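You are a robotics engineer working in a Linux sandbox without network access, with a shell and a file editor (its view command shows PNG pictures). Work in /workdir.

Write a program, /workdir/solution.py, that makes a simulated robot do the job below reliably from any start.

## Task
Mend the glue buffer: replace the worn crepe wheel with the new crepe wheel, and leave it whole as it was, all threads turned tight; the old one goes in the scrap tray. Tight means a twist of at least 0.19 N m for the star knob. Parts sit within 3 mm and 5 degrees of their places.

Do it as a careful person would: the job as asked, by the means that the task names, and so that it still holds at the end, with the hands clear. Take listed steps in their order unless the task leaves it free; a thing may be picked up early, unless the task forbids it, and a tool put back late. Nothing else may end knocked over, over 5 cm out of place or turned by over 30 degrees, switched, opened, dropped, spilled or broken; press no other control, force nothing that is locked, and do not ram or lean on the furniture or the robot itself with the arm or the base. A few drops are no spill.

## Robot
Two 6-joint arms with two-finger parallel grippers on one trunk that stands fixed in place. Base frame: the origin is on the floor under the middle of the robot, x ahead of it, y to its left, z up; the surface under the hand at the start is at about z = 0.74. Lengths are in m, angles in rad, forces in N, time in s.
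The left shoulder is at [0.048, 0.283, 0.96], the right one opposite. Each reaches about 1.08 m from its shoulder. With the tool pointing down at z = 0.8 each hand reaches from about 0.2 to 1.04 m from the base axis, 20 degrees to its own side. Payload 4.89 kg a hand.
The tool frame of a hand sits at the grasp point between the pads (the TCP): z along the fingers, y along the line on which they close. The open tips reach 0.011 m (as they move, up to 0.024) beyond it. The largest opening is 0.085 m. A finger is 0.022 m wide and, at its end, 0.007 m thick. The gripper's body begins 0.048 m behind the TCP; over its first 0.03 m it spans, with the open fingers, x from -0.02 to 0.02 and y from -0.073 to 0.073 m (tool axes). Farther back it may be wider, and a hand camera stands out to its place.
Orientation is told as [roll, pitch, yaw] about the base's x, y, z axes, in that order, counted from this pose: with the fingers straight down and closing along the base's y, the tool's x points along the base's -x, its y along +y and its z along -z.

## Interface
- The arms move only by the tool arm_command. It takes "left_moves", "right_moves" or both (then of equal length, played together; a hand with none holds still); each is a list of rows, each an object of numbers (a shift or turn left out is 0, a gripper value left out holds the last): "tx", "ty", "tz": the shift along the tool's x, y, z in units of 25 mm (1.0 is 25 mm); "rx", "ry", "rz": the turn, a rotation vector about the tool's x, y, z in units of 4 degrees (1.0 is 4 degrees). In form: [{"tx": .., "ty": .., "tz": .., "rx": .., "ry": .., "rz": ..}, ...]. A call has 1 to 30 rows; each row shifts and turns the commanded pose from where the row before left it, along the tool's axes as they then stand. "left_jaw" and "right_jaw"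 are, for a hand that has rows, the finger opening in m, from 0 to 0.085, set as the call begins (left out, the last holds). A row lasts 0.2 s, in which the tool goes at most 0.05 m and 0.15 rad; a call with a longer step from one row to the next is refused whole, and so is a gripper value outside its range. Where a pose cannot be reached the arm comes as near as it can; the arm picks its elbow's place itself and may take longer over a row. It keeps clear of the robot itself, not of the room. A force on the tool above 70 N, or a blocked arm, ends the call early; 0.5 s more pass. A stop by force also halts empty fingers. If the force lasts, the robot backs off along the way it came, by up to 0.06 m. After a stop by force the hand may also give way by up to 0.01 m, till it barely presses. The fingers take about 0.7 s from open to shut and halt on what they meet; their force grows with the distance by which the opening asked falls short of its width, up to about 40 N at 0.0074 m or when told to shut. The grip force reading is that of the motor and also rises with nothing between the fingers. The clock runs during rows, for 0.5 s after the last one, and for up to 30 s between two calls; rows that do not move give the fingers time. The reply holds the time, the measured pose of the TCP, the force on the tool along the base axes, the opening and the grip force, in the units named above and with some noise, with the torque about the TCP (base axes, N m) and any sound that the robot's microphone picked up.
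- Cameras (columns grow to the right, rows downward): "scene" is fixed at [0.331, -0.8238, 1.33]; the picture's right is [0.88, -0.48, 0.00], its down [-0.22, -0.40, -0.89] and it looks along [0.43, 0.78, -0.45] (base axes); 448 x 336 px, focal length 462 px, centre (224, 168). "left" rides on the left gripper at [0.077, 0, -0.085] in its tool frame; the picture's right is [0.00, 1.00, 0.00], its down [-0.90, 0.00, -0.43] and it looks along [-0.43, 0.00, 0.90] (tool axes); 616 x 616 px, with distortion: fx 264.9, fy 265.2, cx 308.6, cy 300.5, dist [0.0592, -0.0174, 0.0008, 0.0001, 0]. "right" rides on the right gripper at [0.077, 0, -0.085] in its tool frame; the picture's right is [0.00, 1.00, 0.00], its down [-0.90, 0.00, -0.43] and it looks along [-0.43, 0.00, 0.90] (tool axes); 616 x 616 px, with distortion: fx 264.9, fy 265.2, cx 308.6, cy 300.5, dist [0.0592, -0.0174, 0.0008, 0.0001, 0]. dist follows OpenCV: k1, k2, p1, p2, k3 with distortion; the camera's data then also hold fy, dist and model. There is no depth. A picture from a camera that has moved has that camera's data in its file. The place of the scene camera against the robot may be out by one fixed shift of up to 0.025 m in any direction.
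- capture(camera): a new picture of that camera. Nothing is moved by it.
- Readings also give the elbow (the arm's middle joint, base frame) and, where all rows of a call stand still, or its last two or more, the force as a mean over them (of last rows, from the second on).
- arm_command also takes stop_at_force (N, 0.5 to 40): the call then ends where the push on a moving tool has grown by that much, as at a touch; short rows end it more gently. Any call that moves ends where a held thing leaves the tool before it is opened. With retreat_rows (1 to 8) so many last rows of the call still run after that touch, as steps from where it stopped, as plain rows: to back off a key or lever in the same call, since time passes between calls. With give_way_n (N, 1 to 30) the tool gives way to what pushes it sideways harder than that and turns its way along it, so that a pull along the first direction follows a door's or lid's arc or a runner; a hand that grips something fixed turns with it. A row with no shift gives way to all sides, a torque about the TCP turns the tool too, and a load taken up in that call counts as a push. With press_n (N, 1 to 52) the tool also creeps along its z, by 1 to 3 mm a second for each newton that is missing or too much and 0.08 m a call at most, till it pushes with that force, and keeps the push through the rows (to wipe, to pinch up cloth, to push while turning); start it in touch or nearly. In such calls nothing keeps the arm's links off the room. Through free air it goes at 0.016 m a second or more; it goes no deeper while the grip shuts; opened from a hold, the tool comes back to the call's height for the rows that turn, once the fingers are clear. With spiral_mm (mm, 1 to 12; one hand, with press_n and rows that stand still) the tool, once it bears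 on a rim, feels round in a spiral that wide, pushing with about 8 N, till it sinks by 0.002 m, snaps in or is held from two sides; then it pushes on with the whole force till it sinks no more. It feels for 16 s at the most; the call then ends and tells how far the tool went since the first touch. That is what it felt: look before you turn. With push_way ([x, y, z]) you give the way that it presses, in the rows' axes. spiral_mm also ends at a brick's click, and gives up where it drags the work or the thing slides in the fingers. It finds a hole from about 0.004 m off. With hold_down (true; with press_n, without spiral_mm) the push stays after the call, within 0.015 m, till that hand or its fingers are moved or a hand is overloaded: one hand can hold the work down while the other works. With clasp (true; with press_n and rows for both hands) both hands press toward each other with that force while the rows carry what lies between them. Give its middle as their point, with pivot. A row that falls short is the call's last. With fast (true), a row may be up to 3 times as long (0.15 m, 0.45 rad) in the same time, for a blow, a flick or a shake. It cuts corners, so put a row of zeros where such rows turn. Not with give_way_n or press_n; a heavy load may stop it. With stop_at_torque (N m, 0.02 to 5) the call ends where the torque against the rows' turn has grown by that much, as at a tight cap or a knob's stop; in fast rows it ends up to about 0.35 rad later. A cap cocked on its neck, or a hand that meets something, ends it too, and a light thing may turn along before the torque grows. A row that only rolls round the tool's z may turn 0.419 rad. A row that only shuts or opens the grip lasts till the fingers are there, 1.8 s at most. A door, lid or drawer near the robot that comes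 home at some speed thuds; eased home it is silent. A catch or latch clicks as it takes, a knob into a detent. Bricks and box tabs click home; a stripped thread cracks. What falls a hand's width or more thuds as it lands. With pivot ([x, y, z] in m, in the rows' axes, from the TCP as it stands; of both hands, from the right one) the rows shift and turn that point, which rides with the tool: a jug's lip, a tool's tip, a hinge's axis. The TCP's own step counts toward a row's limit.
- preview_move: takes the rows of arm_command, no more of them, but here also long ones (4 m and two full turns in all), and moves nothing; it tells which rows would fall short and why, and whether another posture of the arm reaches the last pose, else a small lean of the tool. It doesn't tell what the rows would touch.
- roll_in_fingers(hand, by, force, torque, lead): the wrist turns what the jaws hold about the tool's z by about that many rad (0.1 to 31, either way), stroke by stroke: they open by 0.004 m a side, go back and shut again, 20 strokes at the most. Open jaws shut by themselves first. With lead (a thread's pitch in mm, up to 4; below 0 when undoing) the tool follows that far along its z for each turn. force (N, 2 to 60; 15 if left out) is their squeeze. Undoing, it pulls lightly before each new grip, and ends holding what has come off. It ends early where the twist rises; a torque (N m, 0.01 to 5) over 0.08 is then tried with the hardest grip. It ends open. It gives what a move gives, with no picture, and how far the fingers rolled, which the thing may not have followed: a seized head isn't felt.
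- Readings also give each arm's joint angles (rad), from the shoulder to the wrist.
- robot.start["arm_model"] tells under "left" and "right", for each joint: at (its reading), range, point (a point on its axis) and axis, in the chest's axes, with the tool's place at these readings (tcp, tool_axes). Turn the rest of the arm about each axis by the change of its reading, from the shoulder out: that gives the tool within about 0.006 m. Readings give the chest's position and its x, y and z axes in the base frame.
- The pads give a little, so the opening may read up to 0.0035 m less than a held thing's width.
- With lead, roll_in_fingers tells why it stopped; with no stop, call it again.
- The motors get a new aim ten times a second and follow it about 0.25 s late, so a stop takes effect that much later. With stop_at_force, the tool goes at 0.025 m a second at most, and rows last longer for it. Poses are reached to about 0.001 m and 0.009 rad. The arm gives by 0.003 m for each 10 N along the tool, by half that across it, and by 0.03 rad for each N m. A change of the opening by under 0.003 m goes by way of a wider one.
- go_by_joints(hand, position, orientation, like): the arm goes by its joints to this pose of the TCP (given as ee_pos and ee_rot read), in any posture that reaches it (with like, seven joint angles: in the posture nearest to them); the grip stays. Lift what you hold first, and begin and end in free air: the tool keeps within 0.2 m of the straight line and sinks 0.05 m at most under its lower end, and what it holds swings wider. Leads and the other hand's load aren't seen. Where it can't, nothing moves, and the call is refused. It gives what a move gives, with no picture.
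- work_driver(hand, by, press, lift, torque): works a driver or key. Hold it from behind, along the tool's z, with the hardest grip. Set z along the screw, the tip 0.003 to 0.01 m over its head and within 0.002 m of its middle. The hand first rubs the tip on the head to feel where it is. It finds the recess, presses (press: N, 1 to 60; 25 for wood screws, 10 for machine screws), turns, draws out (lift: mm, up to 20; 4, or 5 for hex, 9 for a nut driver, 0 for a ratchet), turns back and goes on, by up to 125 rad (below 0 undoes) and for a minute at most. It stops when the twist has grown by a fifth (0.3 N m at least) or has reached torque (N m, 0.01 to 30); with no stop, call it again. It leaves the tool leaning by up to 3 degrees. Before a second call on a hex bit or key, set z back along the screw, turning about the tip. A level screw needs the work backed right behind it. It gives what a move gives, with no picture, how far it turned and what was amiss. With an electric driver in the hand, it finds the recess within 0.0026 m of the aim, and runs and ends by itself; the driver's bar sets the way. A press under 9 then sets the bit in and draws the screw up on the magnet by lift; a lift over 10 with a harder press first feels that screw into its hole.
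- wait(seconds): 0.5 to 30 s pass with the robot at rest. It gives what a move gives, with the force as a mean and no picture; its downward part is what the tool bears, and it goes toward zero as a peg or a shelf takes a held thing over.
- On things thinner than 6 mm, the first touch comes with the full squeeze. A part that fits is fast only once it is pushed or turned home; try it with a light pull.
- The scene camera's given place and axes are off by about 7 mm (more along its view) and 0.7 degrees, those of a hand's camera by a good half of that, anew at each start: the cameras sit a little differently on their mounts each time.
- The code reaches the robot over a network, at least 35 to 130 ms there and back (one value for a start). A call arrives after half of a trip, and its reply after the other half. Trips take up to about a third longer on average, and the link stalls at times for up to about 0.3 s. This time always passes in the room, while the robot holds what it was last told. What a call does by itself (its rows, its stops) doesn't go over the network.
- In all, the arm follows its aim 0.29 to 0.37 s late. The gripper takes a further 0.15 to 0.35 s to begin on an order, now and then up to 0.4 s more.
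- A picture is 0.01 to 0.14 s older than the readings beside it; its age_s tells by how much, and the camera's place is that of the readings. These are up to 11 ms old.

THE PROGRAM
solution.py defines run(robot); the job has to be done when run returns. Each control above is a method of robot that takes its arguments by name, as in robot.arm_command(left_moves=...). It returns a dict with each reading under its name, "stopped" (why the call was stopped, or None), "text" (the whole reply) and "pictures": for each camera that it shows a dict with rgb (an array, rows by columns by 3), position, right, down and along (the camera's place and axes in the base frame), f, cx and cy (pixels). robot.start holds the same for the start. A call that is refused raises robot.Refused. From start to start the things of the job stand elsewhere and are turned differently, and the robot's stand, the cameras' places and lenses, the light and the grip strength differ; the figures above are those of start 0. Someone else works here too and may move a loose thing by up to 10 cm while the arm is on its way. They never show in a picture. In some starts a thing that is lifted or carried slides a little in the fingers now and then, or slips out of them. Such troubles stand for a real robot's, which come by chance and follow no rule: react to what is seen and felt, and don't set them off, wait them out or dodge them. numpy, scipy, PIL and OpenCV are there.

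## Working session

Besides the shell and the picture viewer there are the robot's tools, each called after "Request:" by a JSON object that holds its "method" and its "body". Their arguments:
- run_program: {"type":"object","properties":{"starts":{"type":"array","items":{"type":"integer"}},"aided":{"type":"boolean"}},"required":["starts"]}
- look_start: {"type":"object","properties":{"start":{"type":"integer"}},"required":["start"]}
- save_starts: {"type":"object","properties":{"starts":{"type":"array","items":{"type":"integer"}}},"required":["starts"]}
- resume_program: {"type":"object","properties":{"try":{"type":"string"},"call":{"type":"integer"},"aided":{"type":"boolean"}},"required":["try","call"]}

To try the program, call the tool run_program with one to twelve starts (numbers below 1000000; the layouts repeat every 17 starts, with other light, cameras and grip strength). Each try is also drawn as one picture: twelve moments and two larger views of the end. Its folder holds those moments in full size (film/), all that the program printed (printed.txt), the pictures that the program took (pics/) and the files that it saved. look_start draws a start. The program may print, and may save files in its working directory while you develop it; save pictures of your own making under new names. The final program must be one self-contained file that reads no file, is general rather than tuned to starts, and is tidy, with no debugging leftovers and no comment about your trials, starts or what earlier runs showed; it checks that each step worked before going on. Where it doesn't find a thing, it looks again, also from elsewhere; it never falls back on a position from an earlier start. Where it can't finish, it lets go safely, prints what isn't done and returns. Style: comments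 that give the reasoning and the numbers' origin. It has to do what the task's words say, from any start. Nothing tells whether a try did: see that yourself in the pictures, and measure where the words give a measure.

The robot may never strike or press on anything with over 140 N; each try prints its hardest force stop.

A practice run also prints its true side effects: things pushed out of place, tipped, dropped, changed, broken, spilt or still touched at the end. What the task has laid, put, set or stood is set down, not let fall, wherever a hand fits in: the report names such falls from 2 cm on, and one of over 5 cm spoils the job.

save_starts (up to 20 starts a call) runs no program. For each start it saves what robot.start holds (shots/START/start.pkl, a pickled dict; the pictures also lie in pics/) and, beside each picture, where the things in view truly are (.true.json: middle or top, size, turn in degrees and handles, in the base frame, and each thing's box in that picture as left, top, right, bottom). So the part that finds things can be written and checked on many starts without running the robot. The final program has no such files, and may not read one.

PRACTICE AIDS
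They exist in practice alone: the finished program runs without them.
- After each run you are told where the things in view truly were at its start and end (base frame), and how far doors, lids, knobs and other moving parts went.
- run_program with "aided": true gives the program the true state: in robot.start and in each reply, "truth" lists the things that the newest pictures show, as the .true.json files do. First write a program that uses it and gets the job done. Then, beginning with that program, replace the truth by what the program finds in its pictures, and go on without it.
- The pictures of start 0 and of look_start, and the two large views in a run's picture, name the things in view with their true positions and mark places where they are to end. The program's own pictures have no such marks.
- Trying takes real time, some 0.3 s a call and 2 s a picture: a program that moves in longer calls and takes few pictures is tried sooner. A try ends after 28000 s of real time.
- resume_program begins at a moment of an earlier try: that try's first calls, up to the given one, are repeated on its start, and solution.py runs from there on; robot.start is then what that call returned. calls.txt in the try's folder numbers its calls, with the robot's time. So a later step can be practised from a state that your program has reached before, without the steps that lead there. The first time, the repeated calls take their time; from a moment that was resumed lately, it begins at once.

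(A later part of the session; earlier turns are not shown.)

```bash
cd /workdir && cat src/1_geometry.py src/2_vision.py
```

```text
"""Change the crepe wheel of the glue buffer.

The right hand unscrews the star knob, lifts off flange and worn wheel, fits the new
wheel, puts the flange back and screws the knob tight. The scrap tray is beyond its
reach, so the left hand takes the worn wheel from the table to the tray.

Everything is located with the hand cameras, by fitting the outlines of the parts to the
edges in the pictures. Lengths are in m, angles in rad, forces in N.
"""
from dataclasses import dataclass
from functools import partial

import cv2
import numpy as np
from scipy.optimize import least_squares
from scipy.spatial.transform import Rotation

UP = np.array([0.0, 0.0, 1.0])
FINGERS_DOWN = np.diag([-1.0, 1.0, -1.0])  # tool axes at roll = pitch = yaw = 0
STILL = (np.zeros(3), np.zeros(3))  # a row without shift or turn
OPEN = 0.085  # the widest opening
TABLE_GUESS = 0.74  # from the robot's data sheet; the calibration measures it

# The buffer, as measured on it.
COLLAR = 0.100  # the collar that carries the wheel, above the table
HOUSING_TOP, SHAFT_TOP, STUD_TOP = -0.014, 0.038, 0.066  # above the collar
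BUFFER_RADIUS = 0.12  # the housing's corners, from the spindle
PITCH = 0.00125  # M8
THREAD_LENGTH = 0.008  # the knob's way from where the thread takes to its seat
TRAY_FLOOR, TRAY_RIM = 0.004, 0.035  # the scrap tray, above the table

STROKE = np.radians(300)  # five of the knob's six lobes; the wrist has 350 degrees
FEED = PITCH * STROKE / (2 * np.pi)  # the knob's way in one stroke
TIGHT = 0.30  # N m: the 0.19 asked for, plus six times the noise of three readings' mean
GOOD_MATCH = 0.6  # share of an outline on edges: a part gives over 0.75, anything else under 0.35


class Trouble(Exception):
    """A step did not work."""


def wrap(angle, period=2 * np.pi):
    return (angle + period / 2) % period - period / 2


def turn_by(vector):
    return Rotation.from_rotvec(vector).as_matrix()


def turn_of(matrix):
    return Rotation.from_matrix(matrix).as_rotvec()


def heading(yaw):
    return np.array([np.cos(yaw), np.sin(yaw), 0.0])


def pointing_down(yaw, lean=0.0):
    """Tool axes; a lean tips the fingers forward, and the camera's view with them."""
    return turn_by(yaw * UP) @ turn_by([0.0, -lean, 0.0]) @ FINGERS_DOWN


def yaw_of(axes):
    return np.arctan2(axes[1, 0] - axes[0, 1], axes[0, 0] + axes[1, 1])


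def at_height(point, z):
    return np.array([point[0], point[1], z])


def apart(a, b):
    """Distance as seen from above."""
    return np.hypot(a[0] - b[0], a[1] - b[1])


def tip_reach(opening):
    """How far the finger tips stand out beyond the TCP.

    They swing on links of 57 mm: 11 mm when open, 24 mm near shut (data sheet).
    """
    return np.sqrt(0.0571**2 - (opening / 2 - 0.0054) ** 2) - 0.0324


@dataclass
class Pose:
    """Middle of a part's foot, and the part's axes."""

    foot: np.ndarray
    axes: np.ndarray

    @classmethod
    def upright(cls, foot, yaw=0.0):
        return cls(np.array(foot, float), turn_by(yaw * UP))

    def moved(self, step):
        return Pose(self.foot + step[:3], turn_by(step[3:6]) @ self.axes)

    @property
    def yaw(self):
        return yaw_of(self.axes)

    @property
    def tilt(self):
        return np.arccos(np.clip(self.axes[2, 2], -1, 1))


# ---------------------------------------------------------------- shapes of the parts


def circle(radius, lobes=0, swing=0.0):
    angle = np.linspace(0, 2 * np.pi, 24 if radius < 0.006 else 72, endpoint=False)
    radii = radius + swing * np.cos(lobes * angle)
    return radii[:, None] * np.c_[np.cos(angle), np.sin(angle)]


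def rectangle(length, width, per_side):
    """Points on the four sides, leaving out the corners, where no edge is straight."""
    along = np.linspace(-0.35, 0.35, per_side)
    half = np.full(per_side, 0.5)
    sides = [(half, along), (-along, half), (-half, -along), (along, -half)]
    return np.concatenate([np.c_[x * length, y * width] for x, y in sides])


def tangents_of(profile):
    ahead = np.roll(profile, -1, axis=0) - profile
    behind = np.roll(ahead, 1, axis=0)
    # Beside the gap at a rectangle's corner, the shorter step gives the direction.
    ratio = np.hypot(*ahead.T)[:, None] / np.hypot(*behind.T)[:, None]
    tangents = ahead * (ratio < 1.4) + behind * (ratio > 1 / 1.4)
    return tangents / np.hypot(*tangents.T)[:, None]


class Shape:
    """Drums (profile, bottom, top) on one axis, and flat marks (profile, height)."""

    def __init__(self, drums, marks=(), screens=()):
        self.drums = drums
        # What can hide an edge: (radius, bottom, top).
        self.solids = [(np.hypot(*p.T).max(), z0, z1) for p, z0, z1 in drums] + list(screens)
        self.height = max(top for _, _, top in drums)
        # Each point of an edge, with its drum and that drum's extent from there along the axis.
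        rims = [(p, z, k, z0 + z1 - 2 * z) for k, (p, z0, z1) in enumerate(drums) for z in (z0, z1)]
        rims += [(p, z, -1, 0) for p, z in marks]
        table = np.concatenate([np.c_[p, tangents_of(p), np.tile(rest, (len(p), 1))] for p, *rest in rims])
        self.points, self.tangents = table[:, [0, 1, 4]], np.c_[table[:, 2:4], np.zeros(len(table))]
        self.owners, self.walls = table[:, 5], table[:, 6]

    def outline(self, eye):
        """Points and directions of the edges that show from eye, in the part's axes."""
        sight = eye - self.points
        # A rim on the far side shows only where its wall faces the eye and looks 2 mm wide or more.
        facing = self.tangents[:, 1] * sight[:, 0] - self.tangents[:, 0] * sight[:, 1]
        shows = (self.walls * sight[:, 2] <= 0) | (facing * abs(self.walls) > 0.002 * abs(sight[:, 2]))
        edges = [(self.points[shows], self.tangents[shows], self.owners[shows])]
        if np.hypot(*eye[:2]) > 1.5 * abs(eye[2]):  # from the side, the walls have outlines too
            for k, (profile, z0, z1) in enumerate(self.drums):
                aside = profile @ [eye[1], -eye[0]] / ((eye[:2] - profile) @ eye[:2])
                line = [(*profile[end], z) for end in (aside.argmin(), aside.argmax())
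                        for z in np.linspace(z0 + 0.002, z1 - 0.002, 6)]
                edges.append((line, np.tile(UP, (len(line), 1)), np.full(len(line), k)))
        points, tangents, owners = map(np.concatenate, zip(*edges))
        sight, shows = eye - points + 1e-9, np.ones(len(points), bool)
        nearest = -(points * sight)[:, :2].sum(1) / (sight[:, :2] ** 2).sum(1)
        for k, (radius, z0, z1) in enumerate(self.solids):
            # Where the line of sight enters and leaves the solid's layer, and how near it gets to the axis.
            enter, leave = np.sort([(z - points[:, 2]) / sight[:, 2] for z in (z0 + 1e-5, z1 - 1e-5)], axis=0)
            t = np.clip(nearest, np.maximum(enter, 0), leave)
            beside = np.hypot(*(points + t[:, None] * sight)[:, :2].T) > radius + 0.0005
            shows &= beside | (leave < 0) | (enter > 1) | (owners == k)
        return points[shows], tangents[shows]

    def base(self, pose):
        """The point under the part's middle, as low as the part reaches."""
        middle = pose.foot + pose.axes[:, 2] * self.height / 2
        return at_height(middle, pose.foot[2] + (self.points @ pose.axes[2]).min())

    def resting(self, base, axes):
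        """The pose with these axes and this base."""
        return Pose(base - self.base(Pose(np.zeros(3), axes)), axes)


# Sizes were measured on the parts; heights count from each part's foot.
RIM, HUB = (circle(0.0419), 0.0, 0.026), (circle(0.019), 0.026, 0.040)
DISC = (circle(0.0239), 0.0, 0.012)
STAR, BOSS = circle(0.0189, lobes=6, swing=0.0018), (circle(0.01), 0.0, 0.0072)
SQUARE = rectangle(0.0147, 0.0147, 8)
WHEEL = Shape([RIM, HUB], [(SQUARE, 0.0), (SQUARE, 0.040)])
FLANGE = Shape([DISC], [(circle(0.0045), 0.0), (circle(0.0045), 0.012)])
KNOB = Shape([(STAR, 0.0072, 0.024), BOSS], [(circle(0.0044), 0.0), (circle(0.0044), 0.024)])
# On the spindle the stud hides some of the bore, and the gap round the shaft looks wider.
WHEEL_ON_SPINDLE = Shape([RIM, HUB], [(rectangle(0.015, 0.015, 8), 0.040)], [(0.004, SHAFT_TOP, STUD_TOP)])
FLANGE_ON_SPINDLE = Shape([DISC])
WHOLE_STACK = Shape([RIM, (STAR, 0.0592, 0.076)], [(circle(0.0044), 0.076)], [(0.024, 0.040, 0.052)])


# ---------------------------------------------------------------- pictures

# Hues as (ln red/green, ln blue/green, tolerance), with the grey table as white.
GREEN = (-0.29, -0.18, 0.12)
YELLOW = (0.21, -0.76, 0.22)
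BROWN = (0.16, -0.21, 0.14)
ORANGE = (0.68, -0.88, 0.30)
GREY = (0.0, 0.0, 0.12)


class Camera:
    """What has been learnt about a hand camera: its white, and how it sits on the gripper."""

    def __init__(self):
        self.white = None
        self.place = self.axes = None  # as given with its first picture, in the tool's axes
        self.mount = np.zeros(6)  # the shift and turn by which those are off, in its own axes


class View:
    """One picture of a hand camera."""

    def __init__(self, picture, camera, tcp, tool_axes, opening):
        self.camera = camera
        self.rgb = cv2.GaussianBlur(np.asarray(picture["rgb"], np.float32), (0, 0), 0.6)
        self.focal = np.array([picture["f"], picture.get("fy", picture["f"])])
        self.centre = np.array([picture["cx"], picture["cy"]])
        self.dist = picture.get("dist", np.zeros(5))
        if camera.white is None:
            # The upper half of a camera's first picture is mostly table.
            camera.white = np.median(self.rgb[: len(self.rgb) // 2].reshape(-1, 3), axis=0)
            camera.place = (picture["position"] - tcp) @ tool_axes
            axes = Rotation.from_matrix([picture["right"], picture["down"], picture["along"]])
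            camera.axes = axes.as_matrix() @ tool_axes
        # The places given with the pictures and the tool's readings disagree by up to 2 mm.
        # The hand is steered by the readings, so the camera's pose is derived from them too.
        self.given_place, self.given_axes = tcp + tool_axes @ camera.place, camera.axes @ tool_axes.T
        self.clear = self._clear_of_gripper(tcp, tool_axes, opening)

    def _clear_of_gripper(self, tcp, tool_axes, opening):
        mask = np.zeros(self.rgb.shape[:2], np.uint8)
        mask[4 : int(0.74 * len(mask)), 4:-4] = 1  # the gripper's body fills the last quarter
        inner, tip = opening / 2 - 0.001, tip_reach(opening) + 0.002
        corners = [(x, y, tip) for x in (-0.013, 0.013) for y in (inner, inner + 0.011)]
        corners += [(x, y, -0.05) for x in (-0.02, 0.02) for y in (inner - 0.003, 0.09)]
        for side in (1, -1):
            finger = self.project(tcp + (np.array(corners) * [1, side, 1]) @ tool_axes.T)
            cv2.fillConvexPoly(mask, cv2.convexHull(finger.astype(np.int32)), 0)
        return mask

    def place(self, mount=None):
        mount = self.camera.mount if mount is None else mount
        return self.given_place + mount[:3] @ self.given_axes

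    def project(self, points, mount=None):
        mount = self.camera.mount if mount is None else mount
        q = (points - self.place(mount)) @ (turn_by(mount[3:]) @ self.given_axes).T
        depth = np.maximum(q[..., 2], 1e-3)
        # Far outside the picture the lens polynomial would fold back into it.
        x, y = np.clip(q[..., 0] / depth, -1.5, 1.5), np.clip(q[..., 1] / depth, -1.5, 1.5)
        k1, k2, p1, p2, k3 = self.dist
        r2 = x * x + y * y
        gain = 1 + r2 * (k1 + r2 * (k2 + r2 * k3))
        u = x * gain + 2 * p1 * x * y + p2 * (r2 + 2 * x * x)
        v = y * gain + 2 * p2 * x * y + p1 * (r2 + 2 * y * y)
        return np.stack([u, v], -1) * self.focal + self.centre

    def sample(self, pixels):
        return cv2.remap(self.rgb, pixels.astype(np.float32), None, cv2.INTER_CUBIC)

    def ridges(self):
        """For eight directions: how near each pixel is to an edge that runs that way."""
        down, right = np.gradient(self.rgb, axis=(0, 1))
        maps = []
        for x, y, _ in map(heading, np.arange(8) * np.pi / 8):
            along, across = np.abs(x * right + y * down).max(2), np.abs(x * down - y * right).max(2)
            edge = np.clip((across - 2 * along - 1) / 3, 0, 1) * self.clear  # the grain makes slopes of 1
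            maps.append(cv2.GaussianBlur(cv2.dilate(edge, np.ones((3, 3))), (0, 0), 1.2))
        return np.array(maps)

    def shows(self, pixels):
        return cv2.remap(self.clear, pixels.astype(np.float32), None, cv2.INTER_NEAREST) > 0


class Plan:
    """A picture redrawn as seen from straight above, for things at one height."""

    def __init__(self, view, middle, half, z, cell):
        steps = np.arange(-half, half + cell / 2, cell)
        x, y = np.meshgrid(middle[0] + steps, middle[1] + steps, indexing="ij")
        self.cell = cell
        self.points = np.dstack([x, y, np.full_like(x, z)])
        pixels = view.project(self.points)
        self.seen = view.shows(pixels)
        # The 4 grey levels keep the hues of black pixels from being all noise.
        self.rgb = (np.maximum(view.sample(pixels), 0) + 4) / (view.camera.white + 4)
        self.light = self.rgb.mean(2)

    def hue(self, hue):
        red, green, blue = np.log(cv2.GaussianBlur(self.rgb, (0, 0), 1.0)).transpose(2, 0, 1)
        return self.seen & (np.hypot(red - green - hue[0], blue - green - hue[1]) < hue[2])

    def black(self):
        return self.hue(GREY) & (self.light < 0.5)  # the knob has a third of the table's light

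    def gleam(self):
        return self.hue(GREY) & (self.light > 1.2 * cv2.GaussianBlur(self.light, (0, 0), 0.02 / self.cell))

    def slopes(self):
        smooth = cv2.GaussianBlur(self.rgb, (0, 0), 0.8)
        return [slope * self.seen[..., None] for slope in np.gradient(smooth, axis=(0, 1))]

    def _around(self, radius):
        for angle in np.linspace(0, 2 * np.pi, 32, endpoint=False):
            way = heading(angle)[:2]
            yield way, np.float32([[1, 0, -way[1] * radius / self.cell], [0, 1, -way[0] * radius / self.cell]])

    def share(self, mask, radius):
        """For each cell: how much of a circle round it lies in the mask."""
        mask = mask.astype(np.float32)
        return np.mean([cv2.warpAffine(mask, shift, mask.shape) for _, shift in self._around(radius)], 0)

    def roundness(self, radius):
        """For each cell: how much of a circle round it runs along an edge."""
        along_x, along_y = self.slopes()
        total = np.zeros(self.seen.shape, np.float32)
        for (x, y), shift in self._around(radius):
            across = np.abs(x * along_x + y * along_y).max(2)
            along = np.abs(x * along_y - y * along_x).max(2)
            # A step of 10 % in light counts in full, so that no single bold edge wins.
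            edge = np.clip((across - 1.5 * along) / 0.03, 0, 1).astype(np.float32)
            total += cv2.warpAffine(edge, shift, edge.shape)
        return total / 32


def edges_near(view, shape, pose, mount, reach):
    """For each showing point of the outline: the edge within reach pixels across it."""
    points, tangents = shape.outline((view.place(mount) - pose.foot) @ pose.axes)
    pixels = view.project(pose.foot + points @ pose.axes.T, mount)
    ahead = view.project(pose.foot + (points + 0.0005 * tangents) @ pose.axes.T, mount) - pixels
    ahead /= np.hypot(*ahead.T)[:, None] + 1e-9
    across = np.c_[ahead[:, 1], -ahead[:, 0]]
    offsets = np.arange(-reach - 1, reach + 1.1, 0.25)
    lines = pixels[:, None] + offsets[:, None] * across[:, None]
    profile = sum(view.sample(lines + side * ahead[:, None]) for side in (-1, 0, 1)) / 3
    slope = np.linalg.norm(profile[:, 4:] - profile[:, :-4], axis=2)  # grey levels per pixel
    offsets = offsets[2:-2]
    crest = (slope[:, 1:-1] >= slope[:, :-2]) & (slope[:, 1:-1] > slope[:, 2:])
    liking = crest * np.sqrt(slope[:, 1:-1]) * np.exp(-0.5 * (offsets[1:-1] / reach) ** 2)
    best, each = liking.argmax(1) + 1, np.arange(len(points))
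    before, peak, after = (slope[each, best + k] for k in (-1, 0, 1))
    offset = offsets[best] + np.clip((after - before) / (8 * (2 * peak - before - after) + 1e-6), -0.25, 0.25)
    # The grain makes slopes of up to 2; from 10 on an edge counts in full.
    weight = np.clip((peak - 2) / 8, 0, 1) * (liking.max(1) > 0)
    keep = view.shows(pixels[:, None])[:, 0]
    return points[keep], (pixels + offset[:, None] * across)[keep], across[keep], weight[keep]


@dataclass
class Fit:
    pose: Pose
    mount: np.ndarray
    match: float  # the share of the outline that lies on edges, in the worst of the views


# How far a fit may be expected to move a pose: x, y, z, two tilts, yaw.
ON_SURFACE = (0.005, 0.005, 0, 0, 0, 0.2)
UPRIGHT = (0.005, 0.005, 0.005, 0, 0, 0.2)
LOOSE = (0.004, 0.004, 0.003, 0.06, 0.06, 0.2)
ANYHOW = (0.004, 0.004, 0.004, 0.15, 0.15, 0.15)
FROM_AFAR = (6, 4, 3, 2, 1.5, 1.5)  # pixels within which an edge is sought, round by round
MOUNT_SPREAD = (0.005,) * 3 + (0.01,) * 3  # data sheet: about 4 mm and 0.4 degrees


def fit(shape, views, pose, spread, with_mount=False, reaches=(4, 3, 2, 1.5, 1.5)):
    """Move the shape (and the camera on its mount) till its outline lies on the edges."""
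    spread = np.r_[spread, np.array(MOUNT_SPREAD) * with_mount]
    free = np.flatnonzero(spread)

    def unpack(x):
        step = np.zeros(12)
        step[free] = x * spread[free]
        return pose.moved(step), views[0].camera.mount + step[6:]

    def misses(x, edges):
        now, mount = unpack(x)
        return np.concatenate([
            ((view.project(now.foot + points @ now.axes.T, mount) - pixels) * across).sum(1)
            for view, (points, pixels, across, _) in zip(views, edges)])

    x = np.zeros(len(free))
    for reach in reaches:
        edges = [edges_near(view, shape, *unpack(x), reach) for view in views]
        weights = np.concatenate([edge[3] for edge in edges])
        miss = misses(x, edges)
        slopes = np.array([misses(x + 0.01 * unit, edges) - miss for unit in np.eye(len(x))]).T / 0.01
        step = np.zeros(len(x))
        for _ in range(6):  # least squares that lets go of far edges (Cauchy weights)
            heed = weights / (1 + ((miss + slopes @ step) / (reach / 4)) ** 2)
            step = np.linalg.solve(slopes.T @ (slopes * heed[:, None]) + np.eye(len(x)),
                                   -slopes.T @ (miss * heed) - x)
        x = x + step
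    hits = (np.abs(misses(x, edges)) < 0.8) * np.minimum(3 * weights, 1)
    ends = np.cumsum([len(edge[0]) for edge in edges])[:-1]
    # Fewer than 40 points are too little of a part to trust.
    return Fit(*unpack(x), min(part.sum() / max(len(part), 40) for part in np.split(hits, ends)))
```

```bash
cd /workdir && cat src/3_parts.py
```

```text
# ---------------------------------------------------------------- telling the parts apart
# Each likeness gets plan(height above the foot) and rates every cell from 0 to 1.


def like_wheel(hue):
    def likeness(plan):
        crepe, hub = plan(0.026), plan(0.040)
        return crepe.share(crepe.hue(hue), 0.034) * hub.roundness(0.019) * hub.share(hub.hue(GREY), 0.014)

    return likeness


def like_flange(plan):
    top = plan(0.012)
    steel = top.share(top.hue(GREY), 0.013)
    return steel * np.sqrt(top.roundness(0.024) * top.roundness(0.0045))


def like_knob(plan):
    top = plan(0.024)
    black = top.black()
    face = top.share(black, 0.008) * top.share(black, 0.013)  # upside down, its brass boss would show
    return face * top.share(top.seen & ~black, 0.026) * (1 + top.roundness(0.0042)) / 2


def like_stack(plan):
    knob, wheel, housing = plan(0.076), plan(0.026), plan(HOUSING_TOP)
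    return (knob.share(knob.black(), 0.010) * (0.2 + knob.roundness(0.0042))
            * wheel.roundness(0.042) * (0.5 + housing.share(housing.hue(GREEN), 0.06)))


def like_patch(mask_of, size):
    """For a part that has fallen over: a lone patch of its colour, of about this half-width."""
    def likeness(plan):
        top = plan(1.7 * size)
        mask = mask_of(top).astype(np.float32)
        alone = np.maximum(1 - 2 * top.share(mask, 3 * size), 0)
        return cv2.GaussianBlur(mask, (0, 0), size / top.cell) * alone

    return likeness


@dataclass(frozen=True)
class Thing:
    name: str
    shape: Shape
    period: float  # its outline repeats after this turn; 0 for a plain disc
    upright: object  # likenesses
    fallen: object = None
    mounted: Shape = None  # its shape as it shows on the spindle
    width: float = 0.0  # between the fingers
    tips: float = 0.0  # where the finger tips belong, above its foot
    seat: float = 0.0  # where its foot belongs, above the spindle's collar


# The tips stay 2 mm above what lies under the gripped drum, so that the pads cover most of it.
NEW_WHEEL, WORN_WHEEL = (
    Thing(name, WHEEL, np.pi / 2, like_wheel(hue), like_patch(partial(Plan.hue, hue=hue), 0.02),
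          WHEEL_ON_SPINDLE, width=0.038, tips=0.028)
    for name, hue in (("new wheel", YELLOW), ("worn wheel", BROWN)))
STEEL_FLANGE = Thing("flange", FLANGE, 0.0, like_flange, like_patch(Plan.gleam, 0.008),
                     FLANGE_ON_SPINDLE, width=0.048, tips=0.002, seat=0.040)
STAR_KNOB = Thing("star knob", KNOB, np.pi / 3, like_knob, like_patch(Plan.black, 0.011),
                  KNOB, width=0.037, tips=0.007, seat=0.052)
STACK = Thing("spindle", WHOLE_STACK, np.pi / 3, like_stack)


def candidates(view, likeness, middle, half, count=3):
    """The likeliest places, at the height of middle and within half of it."""
    cell = 0.001 if half < 0.2 else 0.002
    score = likeness(lambda height: Plan(view, middle, half, middle[2] + height, cell))
    places = []
    for _ in range(count):
        row, column = np.unravel_index(score.argmax(), score.shape)
        note("      candidate", middle + [row * cell - half, column * cell - half, 0], score.max())  # dev
        if score[row, column] < 0.1:
            break
        places.append(middle + [row * cell - half, column * cell - half, 0])
        cv2.circle(score, (int(column), int(row)), int(0.04 / cell), 0, -1)
    return places


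def fit_any_yaw(thing, shape, views, pose, spread, **options):
    """A fit finds the yaw from 8 degrees off, so start it every 15 degrees."""
    yaws = np.arange(0, thing.period - 0.01, np.pi / 12) if thing.period else [0.0]
    fits = [fit(shape, views, Pose(pose.foot, pose.axes @ turn_by(yaw * UP)), spread, **options)
            for yaw in yaws]
    return max(fits, key=lambda found: found.match)


def first_fit(thing, shape, views, poses, spreads):
    """The pose of the first good fit, trying the spreads and the poses in turn, or None."""
    for spread in spreads:
        for pose in poses:
            found = fit_any_yaw(thing, shape, views, pose, spread, reaches=FROM_AFAR)
            note("    fit", thing.name, found.pose.foot, np.degrees(found.pose.tilt), np.degrees(found.pose.yaw), found.match)  # dev
            if found.match > GOOD_MATCH:
                # Once more from there: the first start may have been far enough off to bias it.
                return fit(shape, views, found.pose, spread).pose
    return None


def locate(views, thing, middle, half):
    """Pose of the thing standing upright within half of middle, or None."""
    poses = [Pose.upright(foot) for foot in candidates(views[-1], thing.upright, middle, half)]
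    return first_fit(thing, thing.shape, views, poses, (ON_SURFACE, LOOSE))


def attitudes(last_tilt):
    """Axes for every direction in which a part may point, 10 degrees apart."""
    for tilt in np.radians(np.arange(0, last_tilt + 1, 10)):
        for way in np.linspace(0, 2 * np.pi, int(36 * np.sin(tilt)) + 1, endpoint=False):
            yield turn_by(tilt * heading(way))


def locate_fallen(views, thing, middle):
    """Pose of the thing lying any way up near middle, or None."""
    ridges = [view.ridges() for view in views]
    steps = np.arange(-0.015, 0.016, 0.003)  # a patch's middle is within 15 mm of the part's
    shifts = np.array([(x, y, 0) for x in steps for y in steps])

    def rated(pose):
        """The pose at its best shift, and how much of its outline is near an edge there."""
        score = 1
        for view, ridge in zip(views, ridges):
            points, tangents = thing.shape.outline((view.place() - pose.foot) @ pose.axes)
            points, tangents = pose.foot + points[::3] @ pose.axes.T, tangents[::3] @ pose.axes.T
            right, down = (view.project(points + 0.0005 * tangents) - view.project(points)).T
            direction = np.round(np.arctan2(down, right) * 8 / np.pi).astype(int) % 8
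            pixels = np.clip(view.project(points + shifts[:, None]).round(), 0, len(view.rgb) - 1).astype(int)
            score = score * ridge[direction, pixels[..., 1], pixels[..., 0]].mean(1)
        return Pose(pose.foot + shifts[score.argmax()], pose.axes), score.max()

    for base in candidates(views[-1], thing.fallen, middle, 0.07, count=1):
        # A plain disc is the same either way up.
        tried = [rated(thing.shape.resting(base, axes)) for axes in attitudes(180 if thing.period else 90)]
        fits = [fit_any_yaw(thing, thing.shape, views, pose, ANYHOW, reaches=FROM_AFAR)
                for pose, _ in sorted(tried, key=lambda entry: -entry[1])[:8]]
        found = max(fits, key=lambda found: found.match)
        note("    fallen", thing.name, found.pose.foot, np.degrees(found.pose.tilt), found.match)  # dev
        if found.match > GOOD_MATCH:
            return found.pose
    return None


def locate_tray(view, middle):
    """Middle of the orange tray's floor (or None), and whether its whole rim shows."""
    plan = Plan(view, middle, 0.4, middle[2] + TRAY_RIM, 0.002)
    count, labels, stats, _ = cv2.connectedComponentsWithStats(plan.hue(ORANGE).astype(np.uint8))
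    areas = stats[1:, cv2.CC_STAT_AREA] * plan.cell**2
    if count < 2 or areas.max() < 0.003:  # a sixth of the tray
        return None, False
    centre, sides, _ = cv2.minAreaRect(plan.points[labels == 1 + areas.argmax(), :2].astype(np.float32))
    note("    tray", np.array(centre), np.array(sides))  # dev
    # The rim measures 0.136 by 0.145 m.
    whole = abs(min(sides) - 0.136) < 0.009 and abs(max(sides) - 0.145) < 0.009
    return at_height(centre, middle[2] + TRAY_FLOOR), whole
```

```bash
cd /workdir && cat src/4_hand.py
```

```text
# ---------------------------------------------------------------- a hand


class Hand:
    """One arm with its gripper and camera, moved by poses in the base frame."""

    def __init__(self, robot, side, places):
        self.robot, self.side = robot, side
        self.places = places  # thing: where it was last known to be; shared by both hands
        self.reply = robot.start
        self.camera = Camera()
        self.base = np.add(robot.start["chest position"], robot.start["arm_model"][side]["point"][0])
        self.held = None  # the thing in the fingers
        self.grasp = None  # its pose in the tool's axes
        self._reset_aim()

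    def reading(self, name):
        return self.reply[f"{self.side}_{name}"]

    @property
    def tcp(self):
        return np.array(self.reading("ee_pos"))

    @property
    def axes(self):
        return Rotation.from_euler("xyz", self.reading("ee_rot")).as_matrix() @ FINGERS_DOWN

    @property
    def opening(self):
        return self.reading("gripper_width")

    @property
    def held_pose(self):
        return Pose(self.tcp + self.axes @ self.grasp.foot, self.axes @ self.grasp.axes)

    def azimuth(self, point):
        """The yaw at which the wrist is in the middle of its range over this point."""
        x, y = point[:2] - self.base[:2]
        # By the arm's model, the wrist sits 0.133 m inside the arm's plane.
        offset = np.arcsin(0.133 / max(np.hypot(x, y), 0.2))
        return np.arctan2(y, x) + (offset if self.side == "left" else -offset)

    def within_reach(self, point):
        """The point, drawn in towards the arm's base if the hand cannot point down at it."""
        # By the arm's model: upper arm and forearm span 0.80 m short of being straight,
        # and end 0.2 m above the TCP, 0.1 m behind it and 0.133 m to its side.
        rise = point[2] + 0.2 - self.base[2]
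        reach = np.hypot(np.sqrt(0.80**2 - rise**2) + 0.1, 0.133)
        return at_height(self.base + (point - self.base) * min(reach / apart(point, self.base), 1), point[2])

    # Rows count from the commanded pose, the aim, which no reading gives. It is kept by dead
    # reckoning, and a Kalman filter corrects it whenever the tool is at rest in free air.

    def _reset_aim(self):
        self.aim, self.aim_axes = self.tcp, self.axes
        self.doubt = np.array([0.002, 0.008]) ** 2  # variances of place and orientation

    def _learn_aim(self, travel):
        # The tool comes to rest some 0.6 mm (after a long way 1.6 mm) and 4 mrad off its aim.
        scatter = np.array([0.0006 + 0.01 * min(travel, 0.1), 0.004]) ** 2
        self.doubt += [self.doubt[1] * travel**2, 0] + scatter / 200
        gain = self.doubt / (self.doubt + scatter)
        self.doubt *= 1 - gain
        self.aim = self.aim + gain[0] * (self.tcp - self.aim)
        self.aim_axes = turn_by(gain[1] * turn_of(self.axes @ self.aim_axes.T)) @ self.aim_axes

    def play(self, steps, jaw=None, **options):
        """Send steps of (shift, turn) in the tool's axes. Returns why they were stopped, or ""."""
        rows = [dict(zip(("tx", "ty", "tz", "rx", "ry", "rz"),
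                         map(float, np.r_[shift / 0.025, np.degrees(turn) / 4])))
                for shift, turn in steps]
        if jaw is not None and not self.held:
            options[f"{self.side}_jaw"] = jaw
        try:
            self.reply = self.robot.arm_command(**{f"{self.side}_moves": rows}, **options)
        except self.robot.Refused as refusal:
            raise Trouble(f"the {self.side} arm refused a move ({refusal})") from refusal
        stopped, start = self.reply["stopped"] or "", self.aim
        for shift, turn in steps:
            self.aim, self.aim_axes = self.aim + self.aim_axes @ shift, self.aim_axes @ turn_by(turn)
        note_call(self, len(steps), options)  # dev
        if "row's line" in stopped:  # a touch leaves the aim on its way, level with the tool
            way = (self.aim - start) / np.linalg.norm(self.aim - start)
            self.aim = start + way * ((self.tcp - start) @ way)
        elif stopped or "press_n" in options:
            self._reset_aim()
        # The pads give by up to 3.5 mm; twice that narrower, and there is nothing between them.
        if self.held and ("left the tool" in stopped or self.opening < self.held.width - 0.007):
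            name = self.held.name
            self.release()
            raise Trouble(f"the {name} slipped out of the fingers")
        return stopped

    def _steps(self, start, end, stride):
        """A straight path between two (place, axes), whose yaw keeps off the gap in the wrist's range."""
        ends = []
        for place, frame in (start, end):
            middle = self.azimuth(place)
            yaw = middle + wrap(yaw_of(frame @ FINGERS_DOWN) - middle)
            ends.append(np.r_[place, yaw, turn_of(turn_by(-yaw * UP) @ frame @ FINGERS_DOWN)])
        change = ends[1] - ends[0]
        swing = abs(change[3]) + np.linalg.norm(change[4:])
        count = int(max(np.linalg.norm(change[:3]) / stride, swing / 0.14)) + 1  # a row may turn 0.15
        path = np.linspace(*ends, count + 1)
        frames = [turn_by(at[3] * UP) @ turn_by(at[4:]) @ FINGERS_DOWN for at in path]
        return [(change[:3] / count @ a, turn_of(a.T @ b)) for a, b in zip(frames, frames[1:])]

    def _run(self, steps, jaw=None, **options):
        for first in range(0, len(steps), 30):  # a call takes 30 rows
            stopped = self.play(steps[first : first + 30], jaw, **options)
            if stopped:
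                return stopped
        return ""

    def move(self, point, axes=None, jaw=None, via=()):
        """Move through free air, by way of these (place, axes).

        A still row after each leg keeps the arm, which is 0.37 s late, from cutting the
        corner. One more at the end covers the age of the next picture (0.14 s).
        """
        goal = point, self.aim_axes if axes is None else axes
        for corners in (via, ()):
            travel = np.linalg.norm(point - self.aim)
            poses = [(self.aim, self.aim_axes), *corners, goal]
            steps = [step for leg in zip(poses, poses[1:]) for step in self._steps(*leg, 0.04) + [STILL]]
            if self._run(steps + [STILL], jaw):
                raise Trouble(f"the {self.side} hand was stopped on its way")
            if np.linalg.norm(self.tcp - point) < 0.008:
                return self._learn_aim(travel)
            self._reset_aim()
        raise Trouble(f"the {self.side} hand does not reach {np.round(point, 2)}")

    def feel(self, point, force, stride=0.004):
        """Move slowly till the push has grown by force. Returns whether it met something."""
        steps = self._steps((self.aim, self.aim_axes), (point, self.aim_axes), stride)
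        return bool(self._run(steps, stop_at_force=force))

    def roll(self, angle, sink=0.0, stride=0.4, **options):
        """Turn about the fingers' axis (above 0 is clockwise from above), sinking evenly."""
        count = int(abs(angle) / stride) + 1
        return self.play([(UP * sink / count, UP * angle / count)] * count, **options)

    def grip(self, thing, pose):
        """Shut on the thing at this pose, and check that something of its width is there."""
        self.play([STILL], jaw=0)
        if abs(self.opening - thing.width) > 0.0045:
            raise Trouble(f"the fingers missed the {thing.name}")
        self.held = thing
        self.note_grasp(pose)
        self.grasp.foot[1] = 0  # the fingers have centred it

    def note_grasp(self, pose):
        self.grasp = Pose((pose.foot - self.tcp) @ self.axes, self.axes.T @ pose.axes)

    def release(self):
        """Open by 8 mm a side."""
        width = self.opening
        if self.held:
            self.places[self.held], width = self.held_pose.foot, self.held.width
        self.held = None
        self.play([STILL], jaw=min(width + 0.016, OPEN))

    def tool_for(self, foot, yaw):
        """The tool's pose that has the held thing upright at foot, turned to yaw."""
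        axes = turn_by(yaw * UP) @ self.grasp.axes.T
        return foot - axes @ self.grasp.foot, axes

    def held_yaw(self, tool_yaw):
        """The held thing's yaw when the tool has this one."""
        return tool_yaw + yaw_of(FINGERS_DOWN @ self.grasp.axes)

    def look(self):
        picture = self.robot.capture(camera=self.side)["pictures"][self.side]
        return View(picture, self.camera, self.tcp, self.axes, self.opening)
```

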